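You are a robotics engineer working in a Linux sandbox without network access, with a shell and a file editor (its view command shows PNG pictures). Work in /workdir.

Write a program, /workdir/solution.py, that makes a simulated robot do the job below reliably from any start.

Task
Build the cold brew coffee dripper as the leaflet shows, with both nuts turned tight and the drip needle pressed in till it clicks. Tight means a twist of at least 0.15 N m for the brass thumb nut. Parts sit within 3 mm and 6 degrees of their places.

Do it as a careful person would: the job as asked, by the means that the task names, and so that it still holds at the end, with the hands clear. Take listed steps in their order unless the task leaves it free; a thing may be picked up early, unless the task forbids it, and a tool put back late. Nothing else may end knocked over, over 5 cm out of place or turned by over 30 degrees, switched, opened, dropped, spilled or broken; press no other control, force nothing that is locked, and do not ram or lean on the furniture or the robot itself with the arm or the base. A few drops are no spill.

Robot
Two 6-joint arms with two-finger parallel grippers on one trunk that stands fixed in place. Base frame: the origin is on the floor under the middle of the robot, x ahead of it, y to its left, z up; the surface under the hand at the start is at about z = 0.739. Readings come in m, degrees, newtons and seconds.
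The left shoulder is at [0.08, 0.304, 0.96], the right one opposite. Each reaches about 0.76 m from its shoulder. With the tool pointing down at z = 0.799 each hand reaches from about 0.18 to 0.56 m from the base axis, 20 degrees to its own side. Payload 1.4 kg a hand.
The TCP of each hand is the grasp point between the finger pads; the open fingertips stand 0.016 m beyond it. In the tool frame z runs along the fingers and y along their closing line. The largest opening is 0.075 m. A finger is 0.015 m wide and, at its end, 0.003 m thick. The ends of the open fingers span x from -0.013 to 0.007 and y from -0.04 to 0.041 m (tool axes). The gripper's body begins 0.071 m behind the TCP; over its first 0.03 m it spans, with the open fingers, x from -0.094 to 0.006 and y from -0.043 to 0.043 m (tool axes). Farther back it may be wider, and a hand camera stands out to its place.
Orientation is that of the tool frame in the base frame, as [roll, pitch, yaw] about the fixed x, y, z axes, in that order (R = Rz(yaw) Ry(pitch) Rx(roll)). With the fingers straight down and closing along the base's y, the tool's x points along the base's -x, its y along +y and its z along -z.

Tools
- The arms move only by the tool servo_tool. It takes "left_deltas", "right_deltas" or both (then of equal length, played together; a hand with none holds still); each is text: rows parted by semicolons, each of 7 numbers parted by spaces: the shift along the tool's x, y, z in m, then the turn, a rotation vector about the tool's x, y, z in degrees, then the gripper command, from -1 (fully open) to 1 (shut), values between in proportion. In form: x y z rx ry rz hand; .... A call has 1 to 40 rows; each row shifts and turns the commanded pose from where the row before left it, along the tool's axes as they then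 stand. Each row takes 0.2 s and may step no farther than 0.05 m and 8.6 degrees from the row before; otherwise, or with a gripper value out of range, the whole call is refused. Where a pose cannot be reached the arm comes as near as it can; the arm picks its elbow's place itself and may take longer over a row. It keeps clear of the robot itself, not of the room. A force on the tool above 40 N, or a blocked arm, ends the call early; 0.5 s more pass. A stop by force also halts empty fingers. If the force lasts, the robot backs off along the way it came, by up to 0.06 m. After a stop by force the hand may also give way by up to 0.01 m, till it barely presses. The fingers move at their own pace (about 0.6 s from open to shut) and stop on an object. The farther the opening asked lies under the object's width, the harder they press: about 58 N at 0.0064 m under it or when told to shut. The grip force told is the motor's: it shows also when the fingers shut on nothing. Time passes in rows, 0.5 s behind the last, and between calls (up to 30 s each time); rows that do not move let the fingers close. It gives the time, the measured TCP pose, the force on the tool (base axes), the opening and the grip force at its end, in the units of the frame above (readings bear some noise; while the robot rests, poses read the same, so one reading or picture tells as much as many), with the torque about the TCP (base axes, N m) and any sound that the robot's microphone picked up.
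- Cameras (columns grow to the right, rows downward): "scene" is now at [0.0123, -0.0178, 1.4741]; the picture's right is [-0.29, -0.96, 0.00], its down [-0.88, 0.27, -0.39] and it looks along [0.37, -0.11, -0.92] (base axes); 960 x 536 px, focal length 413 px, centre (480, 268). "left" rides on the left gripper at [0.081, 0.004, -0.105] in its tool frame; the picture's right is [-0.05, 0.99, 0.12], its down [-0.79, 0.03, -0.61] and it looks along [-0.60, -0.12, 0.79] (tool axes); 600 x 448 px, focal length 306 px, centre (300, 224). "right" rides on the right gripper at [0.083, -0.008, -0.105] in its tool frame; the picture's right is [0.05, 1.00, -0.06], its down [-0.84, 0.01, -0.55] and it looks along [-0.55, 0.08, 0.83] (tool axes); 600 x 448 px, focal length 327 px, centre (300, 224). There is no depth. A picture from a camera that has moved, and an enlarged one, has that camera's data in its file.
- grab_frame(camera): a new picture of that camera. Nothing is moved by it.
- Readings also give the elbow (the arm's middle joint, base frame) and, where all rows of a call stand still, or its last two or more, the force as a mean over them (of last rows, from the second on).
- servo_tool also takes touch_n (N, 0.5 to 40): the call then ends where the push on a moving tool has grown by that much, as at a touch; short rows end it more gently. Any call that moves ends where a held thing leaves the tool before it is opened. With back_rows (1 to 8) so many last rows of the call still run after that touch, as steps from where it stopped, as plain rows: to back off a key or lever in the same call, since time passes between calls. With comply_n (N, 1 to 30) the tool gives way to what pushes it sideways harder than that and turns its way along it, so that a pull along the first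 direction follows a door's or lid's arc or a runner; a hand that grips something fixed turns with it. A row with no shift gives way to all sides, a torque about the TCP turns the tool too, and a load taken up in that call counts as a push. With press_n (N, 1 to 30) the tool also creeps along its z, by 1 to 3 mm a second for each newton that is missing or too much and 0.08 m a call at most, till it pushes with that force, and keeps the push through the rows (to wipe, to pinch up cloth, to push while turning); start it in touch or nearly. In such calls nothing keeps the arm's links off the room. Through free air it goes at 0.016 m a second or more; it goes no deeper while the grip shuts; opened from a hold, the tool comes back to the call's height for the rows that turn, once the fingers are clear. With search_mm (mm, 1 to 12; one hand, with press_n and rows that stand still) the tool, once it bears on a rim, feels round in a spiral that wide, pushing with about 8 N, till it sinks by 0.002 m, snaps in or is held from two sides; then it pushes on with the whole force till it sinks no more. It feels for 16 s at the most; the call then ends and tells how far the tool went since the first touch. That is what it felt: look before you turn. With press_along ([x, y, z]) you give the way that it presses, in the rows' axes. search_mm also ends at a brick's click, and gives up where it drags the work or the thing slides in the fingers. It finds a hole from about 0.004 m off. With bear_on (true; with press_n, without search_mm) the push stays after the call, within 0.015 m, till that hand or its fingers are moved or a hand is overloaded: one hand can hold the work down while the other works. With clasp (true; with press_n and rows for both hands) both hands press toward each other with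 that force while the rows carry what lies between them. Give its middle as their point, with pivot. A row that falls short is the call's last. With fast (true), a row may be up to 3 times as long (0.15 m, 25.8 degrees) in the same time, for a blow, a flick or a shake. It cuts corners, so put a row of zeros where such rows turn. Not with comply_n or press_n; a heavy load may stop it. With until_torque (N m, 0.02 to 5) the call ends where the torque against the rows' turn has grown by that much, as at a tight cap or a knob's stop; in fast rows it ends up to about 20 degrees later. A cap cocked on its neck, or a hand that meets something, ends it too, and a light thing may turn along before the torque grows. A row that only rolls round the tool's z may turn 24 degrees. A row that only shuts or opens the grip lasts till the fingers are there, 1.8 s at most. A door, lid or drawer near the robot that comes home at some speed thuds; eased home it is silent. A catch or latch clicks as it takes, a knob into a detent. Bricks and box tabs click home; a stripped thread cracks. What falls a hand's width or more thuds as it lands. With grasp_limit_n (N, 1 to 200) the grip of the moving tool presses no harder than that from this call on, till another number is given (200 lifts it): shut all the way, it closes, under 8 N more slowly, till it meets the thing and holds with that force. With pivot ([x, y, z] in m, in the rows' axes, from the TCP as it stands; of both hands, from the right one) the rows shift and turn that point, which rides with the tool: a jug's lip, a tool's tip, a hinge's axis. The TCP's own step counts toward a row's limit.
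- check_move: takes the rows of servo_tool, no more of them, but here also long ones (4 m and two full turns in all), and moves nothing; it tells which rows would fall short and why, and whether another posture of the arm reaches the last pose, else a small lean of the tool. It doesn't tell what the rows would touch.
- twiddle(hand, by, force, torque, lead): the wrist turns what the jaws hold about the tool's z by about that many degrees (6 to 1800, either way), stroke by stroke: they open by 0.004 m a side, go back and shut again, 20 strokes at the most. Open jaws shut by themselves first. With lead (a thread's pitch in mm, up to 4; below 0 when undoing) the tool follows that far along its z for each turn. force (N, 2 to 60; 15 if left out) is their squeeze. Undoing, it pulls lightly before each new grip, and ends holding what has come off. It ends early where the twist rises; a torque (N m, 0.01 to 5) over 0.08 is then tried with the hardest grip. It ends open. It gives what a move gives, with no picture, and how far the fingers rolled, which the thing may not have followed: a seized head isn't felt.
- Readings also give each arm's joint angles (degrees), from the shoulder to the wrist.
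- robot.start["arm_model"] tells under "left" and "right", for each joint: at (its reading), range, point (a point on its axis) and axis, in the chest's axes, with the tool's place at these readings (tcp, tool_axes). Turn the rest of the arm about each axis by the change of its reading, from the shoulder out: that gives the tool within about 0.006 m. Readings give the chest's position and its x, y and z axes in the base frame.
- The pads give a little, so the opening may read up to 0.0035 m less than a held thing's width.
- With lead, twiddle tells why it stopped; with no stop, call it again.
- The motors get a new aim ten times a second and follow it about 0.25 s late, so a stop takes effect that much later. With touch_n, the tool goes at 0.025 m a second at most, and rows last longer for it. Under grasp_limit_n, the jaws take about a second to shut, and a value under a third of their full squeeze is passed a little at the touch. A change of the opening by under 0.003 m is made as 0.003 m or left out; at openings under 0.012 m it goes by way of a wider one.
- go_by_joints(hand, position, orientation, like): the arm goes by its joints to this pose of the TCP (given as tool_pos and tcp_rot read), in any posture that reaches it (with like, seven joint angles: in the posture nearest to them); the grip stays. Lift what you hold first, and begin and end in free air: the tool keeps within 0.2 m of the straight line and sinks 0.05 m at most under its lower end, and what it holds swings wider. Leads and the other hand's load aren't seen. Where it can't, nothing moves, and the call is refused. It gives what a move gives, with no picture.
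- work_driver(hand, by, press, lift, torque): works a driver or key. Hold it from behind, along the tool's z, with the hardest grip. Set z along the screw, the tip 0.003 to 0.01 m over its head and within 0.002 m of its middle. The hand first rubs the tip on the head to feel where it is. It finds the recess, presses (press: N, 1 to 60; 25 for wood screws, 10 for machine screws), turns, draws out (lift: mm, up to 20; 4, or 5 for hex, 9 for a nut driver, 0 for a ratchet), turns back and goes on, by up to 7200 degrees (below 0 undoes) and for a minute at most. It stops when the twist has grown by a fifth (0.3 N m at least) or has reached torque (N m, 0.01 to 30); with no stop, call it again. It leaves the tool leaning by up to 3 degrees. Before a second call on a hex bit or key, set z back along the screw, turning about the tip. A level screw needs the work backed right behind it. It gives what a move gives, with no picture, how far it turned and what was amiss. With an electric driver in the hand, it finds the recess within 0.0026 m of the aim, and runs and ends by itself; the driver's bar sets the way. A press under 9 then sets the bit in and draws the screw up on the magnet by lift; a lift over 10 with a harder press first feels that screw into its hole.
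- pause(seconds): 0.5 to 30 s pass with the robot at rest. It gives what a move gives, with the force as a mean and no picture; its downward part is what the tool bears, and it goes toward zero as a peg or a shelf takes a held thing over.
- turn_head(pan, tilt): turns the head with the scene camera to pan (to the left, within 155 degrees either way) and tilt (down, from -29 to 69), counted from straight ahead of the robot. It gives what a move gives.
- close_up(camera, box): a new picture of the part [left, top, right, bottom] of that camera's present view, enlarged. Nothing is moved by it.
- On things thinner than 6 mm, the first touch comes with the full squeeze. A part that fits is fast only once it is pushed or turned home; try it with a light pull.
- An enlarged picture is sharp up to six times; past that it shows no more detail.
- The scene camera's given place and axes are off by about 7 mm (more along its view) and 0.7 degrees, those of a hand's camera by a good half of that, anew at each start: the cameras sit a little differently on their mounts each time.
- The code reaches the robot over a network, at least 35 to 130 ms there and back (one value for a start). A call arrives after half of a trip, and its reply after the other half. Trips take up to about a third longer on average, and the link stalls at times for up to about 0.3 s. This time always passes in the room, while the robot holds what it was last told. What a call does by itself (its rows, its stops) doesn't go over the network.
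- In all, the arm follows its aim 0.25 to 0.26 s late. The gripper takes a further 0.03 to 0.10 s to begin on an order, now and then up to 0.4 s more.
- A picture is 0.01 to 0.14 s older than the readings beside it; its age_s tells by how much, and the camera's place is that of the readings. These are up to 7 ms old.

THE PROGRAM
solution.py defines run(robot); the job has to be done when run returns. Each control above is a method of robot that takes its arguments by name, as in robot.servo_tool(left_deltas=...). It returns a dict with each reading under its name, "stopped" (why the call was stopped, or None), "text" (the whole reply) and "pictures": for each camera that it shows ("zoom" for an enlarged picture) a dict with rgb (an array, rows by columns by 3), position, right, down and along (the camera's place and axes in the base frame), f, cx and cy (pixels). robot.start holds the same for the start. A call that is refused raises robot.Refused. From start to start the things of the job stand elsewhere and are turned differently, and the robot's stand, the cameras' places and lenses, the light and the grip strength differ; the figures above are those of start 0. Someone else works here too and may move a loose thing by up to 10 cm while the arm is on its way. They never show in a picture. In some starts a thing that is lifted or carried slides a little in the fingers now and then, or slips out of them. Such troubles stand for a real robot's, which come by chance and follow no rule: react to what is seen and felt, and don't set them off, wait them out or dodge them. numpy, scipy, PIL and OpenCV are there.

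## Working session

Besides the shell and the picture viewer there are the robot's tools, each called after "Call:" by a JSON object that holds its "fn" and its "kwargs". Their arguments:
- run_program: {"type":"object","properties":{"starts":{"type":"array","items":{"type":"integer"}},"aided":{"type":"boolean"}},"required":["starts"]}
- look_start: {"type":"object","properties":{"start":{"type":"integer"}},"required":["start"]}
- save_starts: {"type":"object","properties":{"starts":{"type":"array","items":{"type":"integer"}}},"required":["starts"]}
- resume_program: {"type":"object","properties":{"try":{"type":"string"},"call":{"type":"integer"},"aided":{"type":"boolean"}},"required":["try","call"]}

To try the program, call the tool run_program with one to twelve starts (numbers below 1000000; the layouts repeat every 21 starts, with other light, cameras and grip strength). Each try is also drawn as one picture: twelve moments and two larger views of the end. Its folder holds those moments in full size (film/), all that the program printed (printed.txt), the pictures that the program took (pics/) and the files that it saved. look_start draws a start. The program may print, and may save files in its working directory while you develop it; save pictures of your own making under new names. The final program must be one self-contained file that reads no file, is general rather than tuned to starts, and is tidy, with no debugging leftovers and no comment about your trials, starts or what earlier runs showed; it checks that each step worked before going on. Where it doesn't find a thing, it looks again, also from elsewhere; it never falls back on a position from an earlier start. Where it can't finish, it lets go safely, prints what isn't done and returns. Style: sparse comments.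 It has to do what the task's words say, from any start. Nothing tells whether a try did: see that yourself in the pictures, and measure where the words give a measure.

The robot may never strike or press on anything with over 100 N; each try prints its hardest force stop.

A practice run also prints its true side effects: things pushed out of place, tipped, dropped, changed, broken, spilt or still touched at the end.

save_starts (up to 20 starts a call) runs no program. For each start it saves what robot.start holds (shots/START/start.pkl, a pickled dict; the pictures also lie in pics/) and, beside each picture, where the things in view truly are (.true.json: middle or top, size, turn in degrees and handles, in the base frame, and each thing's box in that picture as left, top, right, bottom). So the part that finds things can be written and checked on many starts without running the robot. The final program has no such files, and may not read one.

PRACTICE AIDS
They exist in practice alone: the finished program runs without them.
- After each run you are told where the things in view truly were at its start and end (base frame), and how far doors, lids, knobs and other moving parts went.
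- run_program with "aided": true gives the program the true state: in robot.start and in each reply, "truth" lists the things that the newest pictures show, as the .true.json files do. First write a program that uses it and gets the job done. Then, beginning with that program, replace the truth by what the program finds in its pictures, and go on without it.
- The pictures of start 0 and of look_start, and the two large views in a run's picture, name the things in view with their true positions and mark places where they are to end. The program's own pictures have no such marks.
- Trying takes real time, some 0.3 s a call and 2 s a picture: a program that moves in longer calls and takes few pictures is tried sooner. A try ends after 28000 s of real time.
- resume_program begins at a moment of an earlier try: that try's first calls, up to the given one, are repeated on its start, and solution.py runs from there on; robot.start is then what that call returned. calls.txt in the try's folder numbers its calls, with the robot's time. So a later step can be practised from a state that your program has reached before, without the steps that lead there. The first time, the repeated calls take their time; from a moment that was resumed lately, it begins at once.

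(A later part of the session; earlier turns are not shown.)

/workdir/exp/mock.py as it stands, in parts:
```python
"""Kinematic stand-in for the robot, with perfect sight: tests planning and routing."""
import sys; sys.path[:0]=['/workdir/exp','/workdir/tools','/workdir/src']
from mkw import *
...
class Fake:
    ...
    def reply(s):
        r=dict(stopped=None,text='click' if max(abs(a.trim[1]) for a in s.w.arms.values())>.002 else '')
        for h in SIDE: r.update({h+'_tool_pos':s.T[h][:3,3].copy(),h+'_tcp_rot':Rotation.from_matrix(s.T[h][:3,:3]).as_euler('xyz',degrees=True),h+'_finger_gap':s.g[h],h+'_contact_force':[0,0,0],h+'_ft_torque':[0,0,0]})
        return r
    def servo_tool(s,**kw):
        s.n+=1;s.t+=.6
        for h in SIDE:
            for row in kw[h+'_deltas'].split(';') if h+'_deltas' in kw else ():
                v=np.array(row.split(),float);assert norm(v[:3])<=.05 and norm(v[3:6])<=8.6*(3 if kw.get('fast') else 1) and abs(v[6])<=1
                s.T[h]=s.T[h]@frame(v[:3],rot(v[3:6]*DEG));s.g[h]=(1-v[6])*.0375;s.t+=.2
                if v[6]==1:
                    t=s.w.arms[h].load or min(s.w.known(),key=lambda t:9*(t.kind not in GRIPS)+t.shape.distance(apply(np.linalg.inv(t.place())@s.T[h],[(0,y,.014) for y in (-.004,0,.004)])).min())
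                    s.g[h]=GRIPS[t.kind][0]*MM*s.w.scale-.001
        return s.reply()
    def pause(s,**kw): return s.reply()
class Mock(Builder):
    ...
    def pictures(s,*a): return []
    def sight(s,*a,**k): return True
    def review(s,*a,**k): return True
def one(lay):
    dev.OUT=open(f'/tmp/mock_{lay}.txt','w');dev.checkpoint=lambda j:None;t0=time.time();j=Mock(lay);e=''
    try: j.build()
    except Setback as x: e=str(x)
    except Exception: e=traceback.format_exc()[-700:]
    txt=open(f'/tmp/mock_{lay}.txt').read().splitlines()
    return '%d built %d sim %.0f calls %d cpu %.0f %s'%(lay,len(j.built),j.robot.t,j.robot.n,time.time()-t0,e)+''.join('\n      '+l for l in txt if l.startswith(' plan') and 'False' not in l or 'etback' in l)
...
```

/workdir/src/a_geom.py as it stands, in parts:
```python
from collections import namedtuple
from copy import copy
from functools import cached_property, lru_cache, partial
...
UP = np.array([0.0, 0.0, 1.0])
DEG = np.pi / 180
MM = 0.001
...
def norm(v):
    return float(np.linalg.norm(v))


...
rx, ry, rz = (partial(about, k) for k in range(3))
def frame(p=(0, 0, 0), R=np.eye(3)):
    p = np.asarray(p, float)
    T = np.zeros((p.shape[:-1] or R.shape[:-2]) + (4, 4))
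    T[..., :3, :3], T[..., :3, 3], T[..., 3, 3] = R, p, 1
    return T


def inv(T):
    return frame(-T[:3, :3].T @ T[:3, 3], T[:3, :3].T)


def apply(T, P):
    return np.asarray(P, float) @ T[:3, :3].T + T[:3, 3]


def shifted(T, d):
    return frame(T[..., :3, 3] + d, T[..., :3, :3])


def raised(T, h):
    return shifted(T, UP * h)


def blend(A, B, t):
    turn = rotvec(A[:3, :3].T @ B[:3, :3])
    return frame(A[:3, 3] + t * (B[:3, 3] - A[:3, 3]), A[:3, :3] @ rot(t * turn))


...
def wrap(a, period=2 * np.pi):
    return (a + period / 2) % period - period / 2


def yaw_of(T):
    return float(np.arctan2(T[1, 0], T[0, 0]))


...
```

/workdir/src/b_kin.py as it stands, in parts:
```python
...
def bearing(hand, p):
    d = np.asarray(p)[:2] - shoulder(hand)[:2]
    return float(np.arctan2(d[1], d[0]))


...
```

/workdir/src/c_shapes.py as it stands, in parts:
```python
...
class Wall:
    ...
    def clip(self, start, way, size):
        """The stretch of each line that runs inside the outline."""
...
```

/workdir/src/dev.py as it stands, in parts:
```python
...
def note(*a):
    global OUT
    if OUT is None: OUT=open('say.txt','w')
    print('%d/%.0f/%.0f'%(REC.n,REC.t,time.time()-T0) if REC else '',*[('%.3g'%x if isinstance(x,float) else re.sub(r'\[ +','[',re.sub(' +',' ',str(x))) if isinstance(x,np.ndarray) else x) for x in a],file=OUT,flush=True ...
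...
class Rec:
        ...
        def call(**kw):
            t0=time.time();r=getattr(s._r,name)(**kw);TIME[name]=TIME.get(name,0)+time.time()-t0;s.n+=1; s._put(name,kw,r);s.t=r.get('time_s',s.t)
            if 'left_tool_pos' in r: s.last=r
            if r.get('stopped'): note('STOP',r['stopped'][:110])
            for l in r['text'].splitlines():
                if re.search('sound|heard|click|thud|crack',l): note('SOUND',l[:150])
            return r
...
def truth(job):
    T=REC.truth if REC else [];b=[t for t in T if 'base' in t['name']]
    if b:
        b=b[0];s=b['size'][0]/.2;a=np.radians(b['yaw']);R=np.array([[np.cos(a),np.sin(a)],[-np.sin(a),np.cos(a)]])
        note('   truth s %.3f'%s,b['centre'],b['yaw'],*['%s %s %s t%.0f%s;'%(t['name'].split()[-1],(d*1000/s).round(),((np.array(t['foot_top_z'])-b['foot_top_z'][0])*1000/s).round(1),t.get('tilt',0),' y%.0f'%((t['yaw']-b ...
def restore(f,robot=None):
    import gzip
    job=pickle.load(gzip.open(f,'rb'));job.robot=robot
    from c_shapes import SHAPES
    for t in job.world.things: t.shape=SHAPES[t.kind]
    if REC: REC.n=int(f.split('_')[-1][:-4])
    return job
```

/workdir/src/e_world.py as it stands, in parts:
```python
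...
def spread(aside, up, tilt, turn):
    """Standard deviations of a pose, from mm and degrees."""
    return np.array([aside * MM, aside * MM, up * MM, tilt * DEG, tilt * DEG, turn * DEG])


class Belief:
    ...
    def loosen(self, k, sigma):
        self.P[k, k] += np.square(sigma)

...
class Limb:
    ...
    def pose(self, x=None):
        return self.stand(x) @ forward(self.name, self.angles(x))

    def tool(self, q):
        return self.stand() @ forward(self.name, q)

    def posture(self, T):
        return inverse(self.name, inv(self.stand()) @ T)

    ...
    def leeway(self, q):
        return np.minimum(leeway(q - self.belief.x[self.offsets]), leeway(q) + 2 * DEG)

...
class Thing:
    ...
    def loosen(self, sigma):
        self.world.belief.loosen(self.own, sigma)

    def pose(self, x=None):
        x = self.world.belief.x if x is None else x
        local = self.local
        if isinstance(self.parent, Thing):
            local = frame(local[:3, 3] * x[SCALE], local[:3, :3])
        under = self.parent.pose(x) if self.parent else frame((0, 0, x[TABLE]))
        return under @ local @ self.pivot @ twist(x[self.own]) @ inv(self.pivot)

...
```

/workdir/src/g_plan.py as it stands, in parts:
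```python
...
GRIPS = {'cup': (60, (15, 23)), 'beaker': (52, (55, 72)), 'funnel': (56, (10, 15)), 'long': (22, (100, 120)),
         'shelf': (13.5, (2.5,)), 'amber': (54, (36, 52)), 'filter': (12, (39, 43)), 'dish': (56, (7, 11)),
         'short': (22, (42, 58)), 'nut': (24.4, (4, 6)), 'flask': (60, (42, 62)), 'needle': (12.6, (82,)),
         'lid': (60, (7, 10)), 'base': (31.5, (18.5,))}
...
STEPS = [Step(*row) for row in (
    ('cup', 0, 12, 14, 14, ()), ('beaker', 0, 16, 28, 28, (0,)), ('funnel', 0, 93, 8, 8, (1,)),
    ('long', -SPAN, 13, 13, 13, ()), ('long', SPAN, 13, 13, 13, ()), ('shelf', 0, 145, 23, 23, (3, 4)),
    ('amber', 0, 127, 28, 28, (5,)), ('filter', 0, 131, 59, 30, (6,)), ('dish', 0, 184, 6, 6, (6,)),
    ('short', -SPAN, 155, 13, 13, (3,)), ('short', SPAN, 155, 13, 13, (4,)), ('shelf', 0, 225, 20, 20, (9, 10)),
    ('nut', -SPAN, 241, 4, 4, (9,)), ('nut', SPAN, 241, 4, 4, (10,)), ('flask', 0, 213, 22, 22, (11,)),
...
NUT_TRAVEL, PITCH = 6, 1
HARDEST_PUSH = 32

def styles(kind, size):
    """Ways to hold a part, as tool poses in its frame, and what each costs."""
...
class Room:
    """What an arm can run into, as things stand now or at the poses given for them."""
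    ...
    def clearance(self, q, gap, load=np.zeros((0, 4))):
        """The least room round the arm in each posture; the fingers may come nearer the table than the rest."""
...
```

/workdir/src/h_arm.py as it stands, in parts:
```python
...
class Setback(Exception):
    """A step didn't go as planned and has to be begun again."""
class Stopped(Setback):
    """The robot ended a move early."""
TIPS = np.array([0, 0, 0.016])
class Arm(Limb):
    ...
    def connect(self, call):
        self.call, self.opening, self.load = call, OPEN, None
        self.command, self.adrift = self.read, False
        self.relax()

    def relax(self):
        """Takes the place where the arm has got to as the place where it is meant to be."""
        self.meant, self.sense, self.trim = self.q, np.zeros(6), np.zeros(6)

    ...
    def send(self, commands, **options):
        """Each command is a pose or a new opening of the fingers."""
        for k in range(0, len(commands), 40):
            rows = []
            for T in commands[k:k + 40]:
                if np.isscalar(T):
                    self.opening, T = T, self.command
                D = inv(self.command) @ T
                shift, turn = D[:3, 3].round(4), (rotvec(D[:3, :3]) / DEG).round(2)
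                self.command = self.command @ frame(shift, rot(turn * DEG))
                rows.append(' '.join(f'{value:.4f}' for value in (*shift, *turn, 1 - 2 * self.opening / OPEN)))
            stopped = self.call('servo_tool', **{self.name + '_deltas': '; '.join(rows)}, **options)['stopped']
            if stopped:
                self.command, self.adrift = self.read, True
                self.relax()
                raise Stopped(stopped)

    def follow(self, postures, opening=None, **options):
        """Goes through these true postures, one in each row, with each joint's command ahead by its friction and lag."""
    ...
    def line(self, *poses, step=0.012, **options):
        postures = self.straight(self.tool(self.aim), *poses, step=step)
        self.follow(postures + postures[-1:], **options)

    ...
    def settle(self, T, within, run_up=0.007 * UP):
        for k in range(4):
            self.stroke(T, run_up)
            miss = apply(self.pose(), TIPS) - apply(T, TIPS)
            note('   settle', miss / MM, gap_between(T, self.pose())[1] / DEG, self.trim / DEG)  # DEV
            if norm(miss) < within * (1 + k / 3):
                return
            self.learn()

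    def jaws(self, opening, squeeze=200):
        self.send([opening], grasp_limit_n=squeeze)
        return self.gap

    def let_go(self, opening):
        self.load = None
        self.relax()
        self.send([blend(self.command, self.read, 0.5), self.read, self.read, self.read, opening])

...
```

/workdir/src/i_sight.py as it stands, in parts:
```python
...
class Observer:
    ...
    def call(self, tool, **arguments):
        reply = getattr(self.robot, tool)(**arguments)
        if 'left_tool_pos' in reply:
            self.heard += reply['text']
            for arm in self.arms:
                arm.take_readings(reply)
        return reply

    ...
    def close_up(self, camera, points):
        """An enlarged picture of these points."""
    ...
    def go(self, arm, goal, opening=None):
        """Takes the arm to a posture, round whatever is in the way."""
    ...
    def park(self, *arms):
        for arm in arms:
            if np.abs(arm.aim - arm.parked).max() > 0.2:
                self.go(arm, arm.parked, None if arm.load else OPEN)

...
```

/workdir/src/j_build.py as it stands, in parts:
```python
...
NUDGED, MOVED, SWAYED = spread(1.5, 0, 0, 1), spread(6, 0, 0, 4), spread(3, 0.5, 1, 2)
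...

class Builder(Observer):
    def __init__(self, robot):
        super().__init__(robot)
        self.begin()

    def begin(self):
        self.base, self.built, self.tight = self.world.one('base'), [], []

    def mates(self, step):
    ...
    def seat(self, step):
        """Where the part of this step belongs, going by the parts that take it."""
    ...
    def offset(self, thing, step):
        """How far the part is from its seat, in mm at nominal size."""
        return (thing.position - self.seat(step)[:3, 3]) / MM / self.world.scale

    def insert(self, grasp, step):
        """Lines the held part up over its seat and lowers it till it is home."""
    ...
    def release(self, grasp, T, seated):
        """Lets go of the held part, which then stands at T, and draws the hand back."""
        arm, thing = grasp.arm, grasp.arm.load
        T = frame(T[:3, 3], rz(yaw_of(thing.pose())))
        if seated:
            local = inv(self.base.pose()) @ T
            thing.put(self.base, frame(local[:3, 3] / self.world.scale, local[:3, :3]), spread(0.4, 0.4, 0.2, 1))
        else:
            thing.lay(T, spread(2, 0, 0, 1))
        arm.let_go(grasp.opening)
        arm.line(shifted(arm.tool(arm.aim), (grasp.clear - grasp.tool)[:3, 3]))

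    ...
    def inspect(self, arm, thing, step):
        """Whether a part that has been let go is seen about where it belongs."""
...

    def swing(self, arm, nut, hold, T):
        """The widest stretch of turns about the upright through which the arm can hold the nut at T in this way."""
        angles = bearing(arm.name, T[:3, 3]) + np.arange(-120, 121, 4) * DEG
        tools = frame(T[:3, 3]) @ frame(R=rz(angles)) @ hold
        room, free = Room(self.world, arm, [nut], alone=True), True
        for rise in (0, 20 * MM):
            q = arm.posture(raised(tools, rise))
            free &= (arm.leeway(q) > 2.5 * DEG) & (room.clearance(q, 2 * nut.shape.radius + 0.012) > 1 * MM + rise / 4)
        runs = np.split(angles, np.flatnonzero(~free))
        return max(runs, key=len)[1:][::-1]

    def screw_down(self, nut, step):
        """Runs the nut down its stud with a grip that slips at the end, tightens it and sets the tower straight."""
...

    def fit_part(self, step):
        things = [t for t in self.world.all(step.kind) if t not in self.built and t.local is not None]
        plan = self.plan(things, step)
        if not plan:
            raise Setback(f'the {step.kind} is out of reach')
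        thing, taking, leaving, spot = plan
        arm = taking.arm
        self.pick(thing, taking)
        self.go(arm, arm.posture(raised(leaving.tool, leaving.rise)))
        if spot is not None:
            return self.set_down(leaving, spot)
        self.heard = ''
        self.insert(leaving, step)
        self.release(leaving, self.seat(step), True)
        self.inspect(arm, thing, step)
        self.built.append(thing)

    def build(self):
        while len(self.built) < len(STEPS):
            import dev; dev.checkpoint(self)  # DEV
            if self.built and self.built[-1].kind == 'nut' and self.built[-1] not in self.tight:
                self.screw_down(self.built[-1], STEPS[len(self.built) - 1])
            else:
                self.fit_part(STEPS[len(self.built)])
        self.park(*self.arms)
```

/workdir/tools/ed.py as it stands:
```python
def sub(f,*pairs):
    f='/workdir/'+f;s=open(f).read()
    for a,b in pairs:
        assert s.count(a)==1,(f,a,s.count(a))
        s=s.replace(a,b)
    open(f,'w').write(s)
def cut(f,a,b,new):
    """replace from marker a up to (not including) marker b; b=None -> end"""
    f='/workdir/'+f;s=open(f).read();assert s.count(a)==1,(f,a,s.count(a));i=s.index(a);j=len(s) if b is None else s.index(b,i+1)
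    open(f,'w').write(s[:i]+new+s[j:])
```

```bash
cd /workdir && . tools/env.sh
python - <<'E'
import sys; sys.path.insert(0,'/workdir/tools')
from ed import *
sub('src/h_arm.py',("""                self.command, self.adrift = self.read, True
                self.relax()
                raise Stopped(stopped)
""","""                self.stay(reply)
                raise Stopped(reply['stopped'])

    def stay(self, reply):
        \"\"\"After a stop, makes the place where the arm stands its command again.\"\"\"
        self.command = self.read
        self.relax()
        position, orientation, like = (reply[self.name + key] for key in ('_tool_pos', '_tcp_rot', '_joint angles'))
        with suppress(Setback):
            self.call('go_by_joints', hand=self.name, position=position, orientation=orientation, like=like)
"""),("""            stopped = self.call('servo_tool', **{self.name + '_deltas': '; '.join(rows)}, **options)['stopped']
            if stopped:""","""            reply = self.call('servo_tool', **{self.name + '_deltas': '; '.join(rows)}, **options)
            if reply['stopped']:"""),("self.command, self.adrift = self.read, False","self.command = self.read"),
("""    def let_go(self, opening):
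        self.load = None
        self.relax()
        self.send([blend(self.command, self.read, 0.5), self.read, self.read, self.read, opening])""","""    def ease(self, *opening):
        \"\"\"Takes the strain out of the joints, so that the hand doesn't jump when the fingers open.\"\"\"
        self.relax()
        self.send([blend(self.command, self.read, 0.5), self.read, self.read, *opening])"""),
("""            if norm(miss) < within * (1 + k / 3):
                return
""","""            if norm(miss) < within * (1 + k / 3):
                return
            if norm(miss) > 6 * MM:
                raise Setback("something is in the hand's way")
"""))
sub('src/a_geom.py',("from copy","from contextlib import suppress\nfrom copy"))
sub('src/i_sight.py',("        reply = getattr(self.robot, tool)(**arguments)\n","""        try:
            reply = getattr(self.robot, tool)(**arguments)
        except self.robot.Refused as refusal:
            raise Setback(f'the robot refused {tool}: {refusal}') from refusal
"""))
cut('src/j_build.py',"    def swing(self","    def fit_part(self","")
sub('src/j_build.py',("        arm.let_go(grasp.opening)\n","        arm.load = None\n        arm.ease(grasp.opening)\n"),
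("self.screw_down(self.built[-1], STEPS[len(self.built) - 1])","NutTurner(self, self.built[-1], STEPS[len(self.built) - 1]).run()\n                self.tight.append(self.built[-1])"),
("class Builder(Observer):",'''class NutTurner:
    """Runs a nut down its stud stroke by stroke, tightens it and sets the tower straight again."""

    def __init__(self, job, nut, step):
        self.job, self.nut, self.step, self.size = job, nut, step, MM * job.world.scale
        self.width = GRIPS['nut'][0] * self.size
        self.opening = self.width + 0.014
        ways = [(arm, hold, self.swing(arm, hold)) for arm in job.arms for hold in styles('nut', job.world.scale)[0][1::2]]
        self.arm, self.hold, angles = max(ways, key=lambda way: len(way[2]) * (0.5 - way[1][2, 2]))
        if len(angles) < 8:
            raise Setback('no hand can turn the nut')
        self.first, self.last = angles[-1], angles[1]
        note('screw', self.arm.name, 'lean', np.arccos(-self.hold[2, 2]) / DEG, 'sweep', (self.first - self.last) / DEG)  # DEV

    def swing(self, arm, hold):
        """The widest stretch of turns about the upright through which the arm can hold the nut in this way."""
        bottom = self.job.seat(self.step)[:3, 3] - UP * NUT_TRAVEL * self.size
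        angles = bearing(arm.name, bottom) + np.arange(-120, 121, 4) * DEG
        room, free = Room(self.job.world, arm, [self.nut], alone=True), True
        for rise in (0, 20 * MM):
            q = arm.posture(frame(bottom + UP * rise) @ frame(R=rz(angles)) @ hold)
            free &= (arm.leeway(q) > 2.5 * DEG) & (room.clearance(q, self.opening) > 1 * MM + rise / 4)
        return max(np.split(angles, np.flatnonzero(~free)), key=len)[1:]

    @property
    def height(self):
        """Of the nut over the shelf, in mm."""
        return self.job.offset(self.nut, self.step)[2] + NUT_TRAVEL

    def at(self, angle):
        lower = self.height - np.clip(self.height - 2.5, 0, NUT_TRAVEL)
        return frame(self.nut.position - UP * lower * self.size) @ frame(R=rz(angle)) @ self.hold

    @property
    def angle(self):
        middle = (self.first + self.last) / 2
        return middle + wrap(yaw_of(self.arm.tool(self.arm.aim) @ inv(self.hold)) - middle)

    def sweep(self, end, opening, pace=16 * DEG, **options):
        rows = np.arange(2 + int(abs(end - self.angle) / pace))
        speed = np.minimum(np.minimum(rows, rows[::-1]) + 0.6, 2)
        angles = self.angle + (end - self.angle) * np.cumsum(speed) / speed.sum()
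        self.arm.follow(self.arm.posture(self.at(angles)), opening, fast=True, **options)

    def turn(self, angle, shift=0):
        T = self.arm.tool(self.arm.aim)
        axis = (T @ inv(self.hold))[:3, 3]
        self.arm.line(frame(axis + shift, rz(angle)) @ shifted(T, -axis), step=0.004)

    def look(self):
        self.nut.loosen(spread(0.2, 0.5, 0, 0))
        if not self.job.inspect(self.arm, self.nut, self.step) or norm(self.job.offset(self.nut, self.step)[:2]) > 4:
            raise Setback("the nut isn't on its stud")
        import dev; dev.truth(self.job)  # DEV

    def run_down(self):
        """Strokes till the twist rises; the last ones are slow and light, to spare the thread."""
        turns = (self.first - self.last) / (2 * np.pi)
        for _ in range(int((self.height / PITCH + 3) / turns)):
            before = self.height
            try:
                if before > 1.2:
                    self.sweep(self.last, self.width - 2.2 * MM, until_torque=0.1)
                else:
                    self.sweep(self.last, 0, 9 * DEG, until_torque=0.1, grasp_limit_n=12)
            except Stopped:
                return
            note('  stroke', before, self.arm.torque, self.arm.gap / MM, (apply(self.arm.pose(), TIPS) - apply(self.at(self.last), TIPS)) / MM)  # DEV
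            self.nut.local = raised(self.nut.local, -min(PITCH * turns, before) * MM)
            self.sweep(self.first, self.opening)
            if before > 2.5 >= self.height:
                self.arm.line(self.at(self.first))
                self.look()
        raise Setback("the nut turns without getting tight")

    def tighten(self):
        if self.arm.jaws(0, 30) < self.width - 3 * MM:
            return False
        for _ in range(12):
            self.turn(-1.2 * DEG)
            note('  tighten', self.arm.twisting, self.arm.torque, yaw_of(self.arm.read) / DEG)  # DEV
            if self.arm.twisting > TIGHT:
                return True
        return False

    def misfit(self):
        """The turn about the nut and the shift that would set the upper shelf squarely over the base."""
        job, shelf = self.job, self.job.built[11]
        job.sight(job.pictures(self.arm, shelf.corners), [shelf], {shelf: SWAYED}, {shelf: 3 * SWAYED})
        turn = wrap(yaw_of(job.base.pose()) - yaw_of(shelf.pose()), np.pi)
        along = job.base.pose()[:3, 0] * self.step.x * self.size
        shift = (job.base.position + along - shelf.position - rz(-turn) @ along) * (1, 1, 0)
        import dev; note('  misfit', turn / DEG, shift / MM); dev.truth(job)  # DEV
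        return turn, shift

    def straighten(self):
        for _ in range(3):
            self.arm.ease()
            self.job.built[11].loosen(SWAYED / 2)
            turn, shift = self.misfit()
            if abs(turn) < 0.8 * DEG and norm(shift) < 2 * MM:
                return
            self.turn(turn, shift * (norm(shift) > 2 * MM))
            note('  back', self.arm.twisting, self.arm.torque)  # DEV

    def run(self):
        job, arm = self.job, self.arm
        job.park(*set(job.arms) - {arm})
        job.go(arm, arm.posture(raised(self.at(self.first), 0.016)), self.opening)
        try:
            for _ in range(3):
                self.look()
                arm.settle(self.at(self.first), 1.5 * MM)
                self.run_down()
                if self.tighten():
                    break
                arm.ease(self.opening)
                self.sweep(self.first, self.opening)
            else:
                raise Setback("the nut doesn't get tight")
            self.straighten()
        finally:
            arm.ease(self.opening)
            arm.line(raised(arm.tool(arm.aim), 0.018))
        self.look()
        self.misfit()


class Builder(Observer):'''))
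sub('src/g_plan.py',("HARDEST_PUSH = 32","TIGHT, HARDEST_PUSH = 0.28, 32"))
sub('exp/mock.py',("        s.n+=1;s.t+=.6\n","        s.n+=1;s.t+=.6\n        if kw.get('grasp_limit_n')==12: return dict(s.reply(),stopped='torque')\n"),
("h+'_ft_torque':[0,0,0]","h+'_ft_torque':[0,0,0],h+'_joint angles':0"),("    def pause(","    def go_by_joints(s,**kw): return s.reply()\n    class Refused(Exception): pass\n    def pause("),
("def one(lay):","Arm.twisting=property(lambda s:.3)\ndef one(lay):"))
E
timeout 500 python exp/mock.py 0 2; grep -E 'screw|plan|pressed|misfit' /tmp/mock_2.txt | tail -12; cat > solution.py <<'E'
import sys; sys.path.insert(0,'/workdir/src')
from j_build import *
import dev, traceback
def run(robot):
  dev.LIMIT=2400
  try:
    job=dev.restore('/workdir/runs/020_start2/state_331.pkl',dev.Rec(robot));job.tight=[]
    for a in job.arms: a.stay(robot.start)
    job.build();job.close_up('scene',job.built[-1].corners);dev.truth(job)
  except Exception: note(traceback.format_exc())
E
```

```text
0 built 17 sim 761 calls 338 cpu 17 
2 built 17 sim 772 calls 347 cpu 14 
 plan shelf 1.17 right lean 24 spot False
 plan nut 1.64 right lean 24 spot False
 screw right lean 37 sweep 140
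   misfit -0.0348 [-0.04 -0. -0. ]
   misfit -0.0348 [-0.04 -0. -0. ]
 plan nut 2.75 right lean 37 spot False
 screw left lean 24 sweep 148
   misfit -0.0348 [0.04 0. -0. ]
   misfit -0.0348 [0.04 0. -0. ]
 plan flask 0.78 right lean 31 spot False
 plan needle 3.33 left lean 37 spot False
 plan lid 2.88 left lean 31 spot False
```

```bash
cd /workdir && cat solution.py && wc -l src/*.py
```

```text
import sys; sys.path.insert(0,'/workdir/src')
from j_build import *
import dev, traceback
def run(robot):
  dev.LIMIT=2400
  try:
    job=dev.restore('/workdir/runs/020_start2/state_331.pkl',dev.Rec(robot));job.tight=[]
    for a in job.arms: a.stay(robot.start)
    job.build();job.close_up('scene',job.built[-1].corners);dev.truth(job)
  except Exception: note(traceback.format_exc())
   107 src/a_geom.py
    67 src/b_kin.py
    73 src/c_body.py
   275 src/c_shapes.py
   220 src/d_fit.py
    72 src/dev.py
   290 src/e_world.py
   252 src/f_find.py
   178 src/g_plan.py
   148 src/h_arm.py
   129 src/i_sight.py
   370 src/j_build.py
  2181 total
```

```bash
cd /workdir && cat src/j_build.py
```

```text
from i_sight import *


# ---------------------------------------------------------------- building

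NUDGED, MOVED, SWAYED = spread(1.5, 0, 0, 1), spread(6, 0, 0, 4), spread(3, 0.5, 1, 2)
SLID, SLID_FAR = np.array([3 * MM, 0.3 * MM, 3 * MM, 0.02, 0.07, 0.02]), np.array([7 * MM, MM, 7 * MM, 0.05, 0.22, 0.05])


class NutTurner:
    """Runs a nut down its stud stroke by stroke, tightens it and sets the tower straight again."""

    def __init__(self, job, nut, step):
        self.job, self.nut, self.step, self.size = job, nut, step, MM * job.world.scale
        self.width = GRIPS['nut'][0] * self.size
        self.opening = self.width + 0.014
        ways = [(arm, hold, self.swing(arm, hold)) for arm in job.arms for hold in styles('nut', job.world.scale)[0][1::2]]
        self.arm, self.hold, angles = max(ways, key=lambda way: len(way[2]) * (0.5 - way[1][2, 2]))
        if len(angles) < 8:
            raise Setback('no hand can turn the nut')
        self.first, self.last = angles[-1], angles[1]
        note('screw', self.arm.name, 'lean', np.arccos(-self.hold[2, 2]) / DEG, 'sweep', (self.first - self.last) / DEG)  # DEV

    def swing(self, arm, hold):
        """The widest stretch of turns about the upright through which the arm can hold the nut in this way."""
        bottom = self.job.seat(self.step)[:3, 3] - UP * NUT_TRAVEL * self.size
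        angles = bearing(arm.name, bottom) + np.arange(-120, 121, 4) * DEG
        room, free = Room(self.job.world, arm, [self.nut], alone=True), True
        for rise in (0, 20 * MM):
            q = arm.posture(frame(bottom + UP * rise) @ frame(R=rz(angles)) @ hold)
            free &= (arm.leeway(q) > 2.5 * DEG) & (room.clearance(q, self.opening) > 1 * MM + rise / 4)
        return max(np.split(angles, np.flatnonzero(~free)), key=len)[1:]

    @property
    def height(self):
        """Of the nut over the shelf, in mm."""
        return self.job.offset(self.nut, self.step)[2] + NUT_TRAVEL

    def at(self, angle):
        lower = self.height - np.clip(self.height - 2.5, 0, NUT_TRAVEL)
        return frame(self.nut.position - UP * lower * self.size) @ frame(R=rz(angle)) @ self.hold

    @property
    def angle(self):
        middle = (self.first + self.last) / 2
        return middle + wrap(yaw_of(self.arm.tool(self.arm.aim) @ inv(self.hold)) - middle)

    def sweep(self, end, opening, pace=16 * DEG, **options):
        rows = np.arange(2 + int(abs(end - self.angle) / pace))
        speed = np.minimum(np.minimum(rows, rows[::-1]) + 0.6, 2)
        angles = self.angle + (end - self.angle) * np.cumsum(speed) / speed.sum()
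        self.arm.follow(self.arm.posture(self.at(angles)), opening, fast=True, **options)

    def turn(self, angle, shift=0):
        T = self.arm.tool(self.arm.aim)
        axis = (T @ inv(self.hold))[:3, 3]
        self.arm.line(frame(axis + shift, rz(angle)) @ shifted(T, -axis), step=0.004)

    def look(self):
        self.nut.loosen(spread(0.2, 0.5, 0, 0))
        if not self.job.inspect(self.arm, self.nut, self.step) or norm(self.job.offset(self.nut, self.step)[:2]) > 4:
            raise Setback("the nut isn't on its stud")
        import dev; dev.truth(self.job)  # DEV

    def run_down(self):
        """Strokes till the twist rises; the last ones are slow and light, to spare the thread."""
        turns = (self.first - self.last) / (2 * np.pi)
        for _ in range(int((self.height / PITCH + 3) / turns)):
            before = self.height
            try:
                if before > 1.2:
                    self.sweep(self.last, self.width - 2.2 * MM, until_torque=0.1)
                else:
                    self.sweep(self.last, 0, 9 * DEG, until_torque=0.1, grasp_limit_n=12)
            except Stopped:
                return
            note('  stroke', before, self.arm.torque, self.arm.gap / MM, (apply(self.arm.pose(), TIPS) - apply(self.at(self.last), TIPS)) / MM)  # DEV
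            self.nut.local = raised(self.nut.local, -min(PITCH * turns, before) * MM)
            self.sweep(self.first, self.opening)
            if before > 2.5 >= self.height:
                self.arm.line(self.at(self.first))
                self.look()
        raise Setback("the nut turns without getting tight")

    def tighten(self):
        if self.arm.jaws(0, 30) < self.width - 3 * MM:
            return False
        for _ in range(12):
            self.turn(-1.2 * DEG)
            note('  tighten', self.arm.twisting, self.arm.torque, yaw_of(self.arm.read) / DEG)  # DEV
            if self.arm.twisting > TIGHT:
                return True
        return False

    def misfit(self):
        """The turn about the nut and the shift that would set the upper shelf squarely over the base."""
        job, shelf = self.job, self.job.built[11]
        job.sight(job.pictures(self.arm, shelf.corners), [shelf], {shelf: SWAYED}, {shelf: 3 * SWAYED})
        turn = wrap(yaw_of(job.base.pose()) - yaw_of(shelf.pose()), np.pi)
        along = job.base.pose()[:3, 0] * self.step.x * self.size
        shift = (job.base.position + along - shelf.position - rz(-turn) @ along) * (1, 1, 0)
        import dev; note('  misfit', turn / DEG, shift / MM); dev.truth(job)  # DEV
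        return turn, shift

    def straighten(self):
        for _ in range(3):
            self.arm.ease()
            self.job.built[11].loosen(SWAYED / 2)
            turn, shift = self.misfit()
            if abs(turn) < 0.8 * DEG and norm(shift) < 2 * MM:
                return
            self.turn(turn, shift * (norm(shift) > 2 * MM))
            note('  back', self.arm.twisting, self.arm.torque)  # DEV

    def run(self):
        job, arm = self.job, self.arm
        job.park(*set(job.arms) - {arm})
        job.go(arm, arm.posture(raised(self.at(self.first), 0.016)), self.opening)
        try:
            for _ in range(3):
                self.look()
                arm.settle(self.at(self.first), 1.5 * MM)
                self.run_down()
                if self.tighten():
                    break
                arm.ease(self.opening)
                self.sweep(self.first, self.opening)
            else:
                raise Setback("the nut doesn't get tight")
            self.straighten()
        finally:
            arm.ease(self.opening)
            arm.line(raised(arm.tool(arm.aim), 0.018))
        self.look()
        self.misfit()


class Builder(Observer):
    def __init__(self, robot):
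        super().__init__(robot)
        self.begin()

    def begin(self):
        self.base, self.built, self.tight = self.world.one('base'), [], []

    def mates(self, step):
        return [self.built[k] for k in step.on] or [self.base]

    def seat(self, step):
        """Where the part of this step belongs, going by the parts that take it."""
        B, mates = self.base.pose(), self.mates(step)
        T = B @ frame(np.array([step.x, 0, step.z]) * MM * self.world.scale)
        if step.on:
            tops = [apply(t.place(), UP * t.shape.height) for t in mates]
            T[:2, 3] = np.mean(tops, 0)[:2]
            if len(mates) == 2:
                T[:3, :3] = rz(np.arctan2(*(tops[1] - tops[0])[1::-1]))
            elif step.kind == 'short':
                T[:3, :3] = rz(yaw_of(mates[0].pose()))
        return T

    def rise(self, thing):
        return {'long': 0.024, 'needle': 0.026}.get(thing.kind, 0.016)

    def takings(self, things, poses=None):
        return [(t, Grasps(Room(self.world, arm, [t], poses, True), t, t.pose(), self.rise(t), True))
                for t in things for arm in self.arms]

    def leavings(self, thing, T, rise, taking=False):
        return [Grasps(Room(self.world, arm, [thing], alone=True), thing, T, rise, taking) for arm in self.arms]

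    def spots(self, thing):
        """Free places on the table where a part can be set down, the handiest first."""
        world = self.world
        grid = grid_over([(0.26, -0.42), (0.54, 0.42)], 0.035) + UP * world.table
        room = Room(world, self.arms[0], [thing], alone=True)
        free = room.gaps(with_radii(grid + UP * 0.012, 0.0), 0.16) - thing.shape.radius
        free = np.minimum(free, world.inside_table(grid) - thing.shape.radius)
        appeal = np.minimum(free, 0.06) - 0.15 * np.linalg.norm(grid[:, :2] - (0.38, 0), axis=1) - (free < 0.012)
        while appeal.max() > -0.5:
            spot = grid[np.argmax(appeal)]
            appeal[np.linalg.norm(grid - spot, axis=1) < 0.08] = -1
            yield from (shifted(T, spot) for T in turns(frame(), SYMMETRY.get(thing.kind, 0.1), 46 * DEG))

    def plan(self, things, step):
        """The cheapest way to bring one of the things to its seat: a thing, its two grasps and any stop on the table."""
        takings = self.takings(things)
        seats = self.leavings(things[0], self.seat(step), (step.entry * self.world.scale + 14) * MM)
        best = (np.inf,)

        def consider(leavings, extra, spot):
            nonlocal best
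            for (thing, taking), leaving in zip(takings, leavings * len(things)):
                cost = taking.cost + leaving.cost + extra
                k = np.argmin(cost)
                if cost[k] < best[0]:
                    best = (cost[k], thing, taking.best[k], leaving.best[k], spot)

        consider(seats, 0, None)
        floor = min(g.cost.min() for _, g in takings) + min(g.cost.min() for g in seats) + 4
        for spot in islice(self.spots(things[0]), 12 * (step.kind not in ('long', 'needle'))):
            if best[0] <= floor + 2:
                break
            again = self.leavings(things[0], spot, 0.016, True)
            consider(again, min(np.min(a.cost + b.cost) for a, b in zip(again, seats)) + 2, spot)
            floor += 1
        note('plan', step.kind, best[0], *([best[2].arm.name, 'lean', np.arccos(-best[3].tool[2, 2]) / DEG, 'spot', best[4] is not None and best[4][:2, 3]] if len(best) > 1 else []))  # DEV
        return best[1:]

    def pick(self, thing, grasp):
        arm, world = grasp.arm, self.world
        hold, clear = inv(thing.pose()) @ grasp.tool, inv(thing.pose()) @ grasp.clear
        self.park(*set(self.arms) - {arm})
        self.go(arm, arm.posture(grasp.clear), grasp.opening)
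        thing.loosen(spread(0.5, 0, 0, 0.5 * (thing.kind in SYMMETRY)))
        if not self.sight(self.pictures(arm, thing.corners), [thing], {thing: MOVED}):
            thing.local = None
            raise Setback(f'the {thing.kind} is no longer where it was')
        arm.line(thing.pose() @ clear)
        arm.settle(thing.pose() @ hold, 1.4 * MM, 0.007 * unit((grasp.clear - grasp.tool)[:3, 3]))
        width = GRIPS[thing.kind][0] * MM * world.scale
        gap = arm.jaws(0)
        note(' gap', gap / MM, width / MM, (inv(thing.pose() @ hold) @ arm.pose())[:3, 3] / MM)  # DEV
        if abs(gap + 1 * MM - width) > 4 * MM:
            arm.jaws(grasp.opening)
            arm.line(thing.pose() @ clear)
            thing.local = None
            raise Setback(f'the fingers missed the {thing.kind}')
        pinch = frame(apply(hold, (0, 0, 0.012)), np.c_[np.cross(hold[:3, 1], UP), hold[:3, 1], UP])
        thing.put(arm, inv(hold), np.array([1.2 * MM, 0.4 * MM, 1.2 * MM, 0.01, 0.02, 0.01]), pinch)
        arm.load = thing
        arm.line(raised(arm.tool(arm.aim), grasp.rise), step=0.008)

    def holding(self, grasp, T):
        """The tool pose, near the planned one, that has the held part at T or turned to an equal pose."""
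        thing = grasp.arm.load
        in_hand = inv(grasp.arm.pose()) @ thing.pose()
        yaw = yaw_of(inv(T) @ grasp.tool @ in_hand)
        if thing.kind in SYMMETRY:
            yaw -= wrap(yaw, SYMMETRY[thing.kind])
        return T @ frame(R=rz(yaw)) @ inv(in_hand)

    def look_at_tower(self, pictures, mates):
        others = [t for t in [self.base] + self.built if t.kind not in (*GLASS, 'filter', 'nut') and t not in mates]
        others = sorted(others, key=lambda t: -t.corners[:, 2].max() - 0.03 * (t.kind == 'shelf'))[:4]
        swayed = [t for t in mates + others if t is not self.base]
        return self.sight(pictures, mates + others, {self.base: NUDGED} | dict.fromkeys(swayed, SWAYED / 3),
                          {self.base: MOVED} | dict.fromkeys(swayed, SWAYED))

    def look_at_work(self, arm, step):
        thing, entry = arm.load, raised(self.seat(step), step.snug * MM)
        pictures = self.pictures(arm, np.vstack([thing.corners, apply(entry, 1.2 * thing.shape.corners * (1, 1, -0.2)),
                                                 apply(entry, SHAPES['lid'].corners * (1.6, 1.6, -1.6))]))
        if not self.look_at_tower(pictures, self.mates(step)):
            raise Setback("the dripper isn't where it was")
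        if not self.sight(pictures, [thing], {thing: SLID}, {thing: SLID_FAR}, least=0.45):
            raise Setback(f'the {thing.kind} has shifted in the fingers')

    def offset(self, thing, step):
        """How far the part is from its seat, in mm at nominal size."""
        return (thing.position - self.seat(step)[:3, 3]) / MM / self.world.scale

    def insert(self, grasp, step):
        """Lines the held part up over its seat and lowers it till it is home."""
        arm, thing, size = grasp.arm, grasp.arm.load, MM * self.world.scale
        offset = partial(self.offset, thing, step)

        def over(height, aside=0):
            return shifted(self.holding(grasp, raised(self.seat(step), height * size)), aside)

        def line_up(aside):
            for k in range(4):
                arm.stroke(over(step.snug + 4.5, aside))
                self.look_at_work(arm, step)
                note('  lined up', offset(), gap_between(over(0), arm.pose())[1] / DEG)  # DEV
                if max(norm(offset()[:2] - aside[:2] / MM), gap_between(over(0), arm.pose())[1] / (0.7 * DEG)) < 1 + k / 4:
                    return
                arm.learn()

        def lower(aside):
            for height in (*np.arange(step.snug - 3.5, 1, -7), -1.5):
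                arm.line(over(height, aside), step=0.002)
                note('  down', height, offset(), arm.force)  # DEV
                if offset()[2] > height + 2.8 or norm(offset()[:2] - aside[:2] / MM) > 3.5:
                    break
            return offset()[2] < min(step.snug - 2, 6)

        self.look_at_work(arm, step)
        arm.line(over(max(offset()[2], step.entry + 8)))
        for attempt in range(6):
            aside = 1.3 * MM * (attempt > 1) * heading(2.4 * attempt)
            line_up(aside)
            if lower(aside) and self.push_home(arm, step):
                return
        raise Setback(f"the {thing.kind} doesn't go into its place")

    def push_home(self, arm, step):
        """Pushes ever harder till the needle clicks, or gently till another part is down."""
        thing, point, force = arm.load, self.seat(step)[:3, 3], 0

        def home():
            return 'click' in self.heard if step.kind == 'needle' else self.offset(thing, step)[2] < 2.5

        if home():
            return True
        arm.relax()
        while force < (HARDEST_PUSH if step.kind == 'needle' else 4 if step.kind == 'shelf' else 12) and not home():
            force += 4
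            arm.press(point, 4)
            note('  pressed', force, self.offset(thing, step), arm.force, arm.trim / DEG)  # DEV
            if norm(self.offset(thing, step)[:2]) > 8:
                break
        done = home()
        arm.press(point, -force)
        return done

    def release(self, grasp, T, seated):
        """Lets go of the held part, which then stands at T, and draws the hand back."""
        arm, thing = grasp.arm, grasp.arm.load
        T = frame(T[:3, 3], rz(yaw_of(thing.pose())))
        if seated:
            local = inv(self.base.pose()) @ T
            thing.put(self.base, frame(local[:3, 3] / self.world.scale, local[:3, :3]), spread(0.4, 0.4, 0.2, 1))
        else:
            thing.lay(T, spread(2, 0, 0, 1))
        arm.load = None
        arm.ease(grasp.opening)
        arm.line(shifted(arm.tool(arm.aim), (grasp.clear - grasp.tool)[:3, 3]))

    def set_down(self, grasp, spot):
        arm, thing = grasp.arm, grasp.arm.load
        self.sight(self.pictures(arm, thing.corners), [thing], {thing: SLID}, {thing: SLID_FAR})
        arm.line(self.holding(grasp, raised(spot, 0.008)), self.holding(grasp, raised(spot, -0.001)), step=0.004)
        self.release(grasp, spot, False)

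    def inspect(self, arm, thing, step):
        """Whether a part that has been let go is seen about where it belongs."""
        self.base.loosen(spread(0.3, 0, 0, 0.2))
        pictures = self.pictures(arm, np.vstack([t.corners for t in [thing] + self.mates(step)]))
        self.look_at_tower(pictures, self.mates(step))
        seen = self.sight(pictures, [thing], {thing: spread(1.5, 2.5, 2, 2)}, {thing: spread(3, 7, 6, 4)}, least=0.45)
        note('  seated', seen, self.offset(thing, step), tilt_of(thing.pose()) / DEG)  # DEV
        return seen

    def fit_part(self, step):
        things = [t for t in self.world.all(step.kind) if t not in self.built and t.local is not None]
        plan = self.plan(things, step)
        if not plan:
            raise Setback(f'the {step.kind} is out of reach')
        thing, taking, leaving, spot = plan
        arm = taking.arm
        self.pick(thing, taking)
        self.go(arm, arm.posture(raised(leaving.tool, leaving.rise)))
        if spot is not None:
            return self.set_down(leaving, spot)
        self.heard = ''
        self.insert(leaving, step)
        self.release(leaving, self.seat(step), True)
        self.inspect(arm, thing, step)
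        self.built.append(thing)

    def build(self):
        while len(self.built) < len(STEPS):
            import dev; dev.checkpoint(self)  # DEV
            if self.built and self.built[-1].kind == 'nut' and self.built[-1] not in self.tight:
                NutTurner(self, self.built[-1], STEPS[len(self.built) - 1]).run()
                self.tight.append(self.built[-1])
            else:
                self.fit_part(STEPS[len(self.built)])
        self.park(*self.arms)
```

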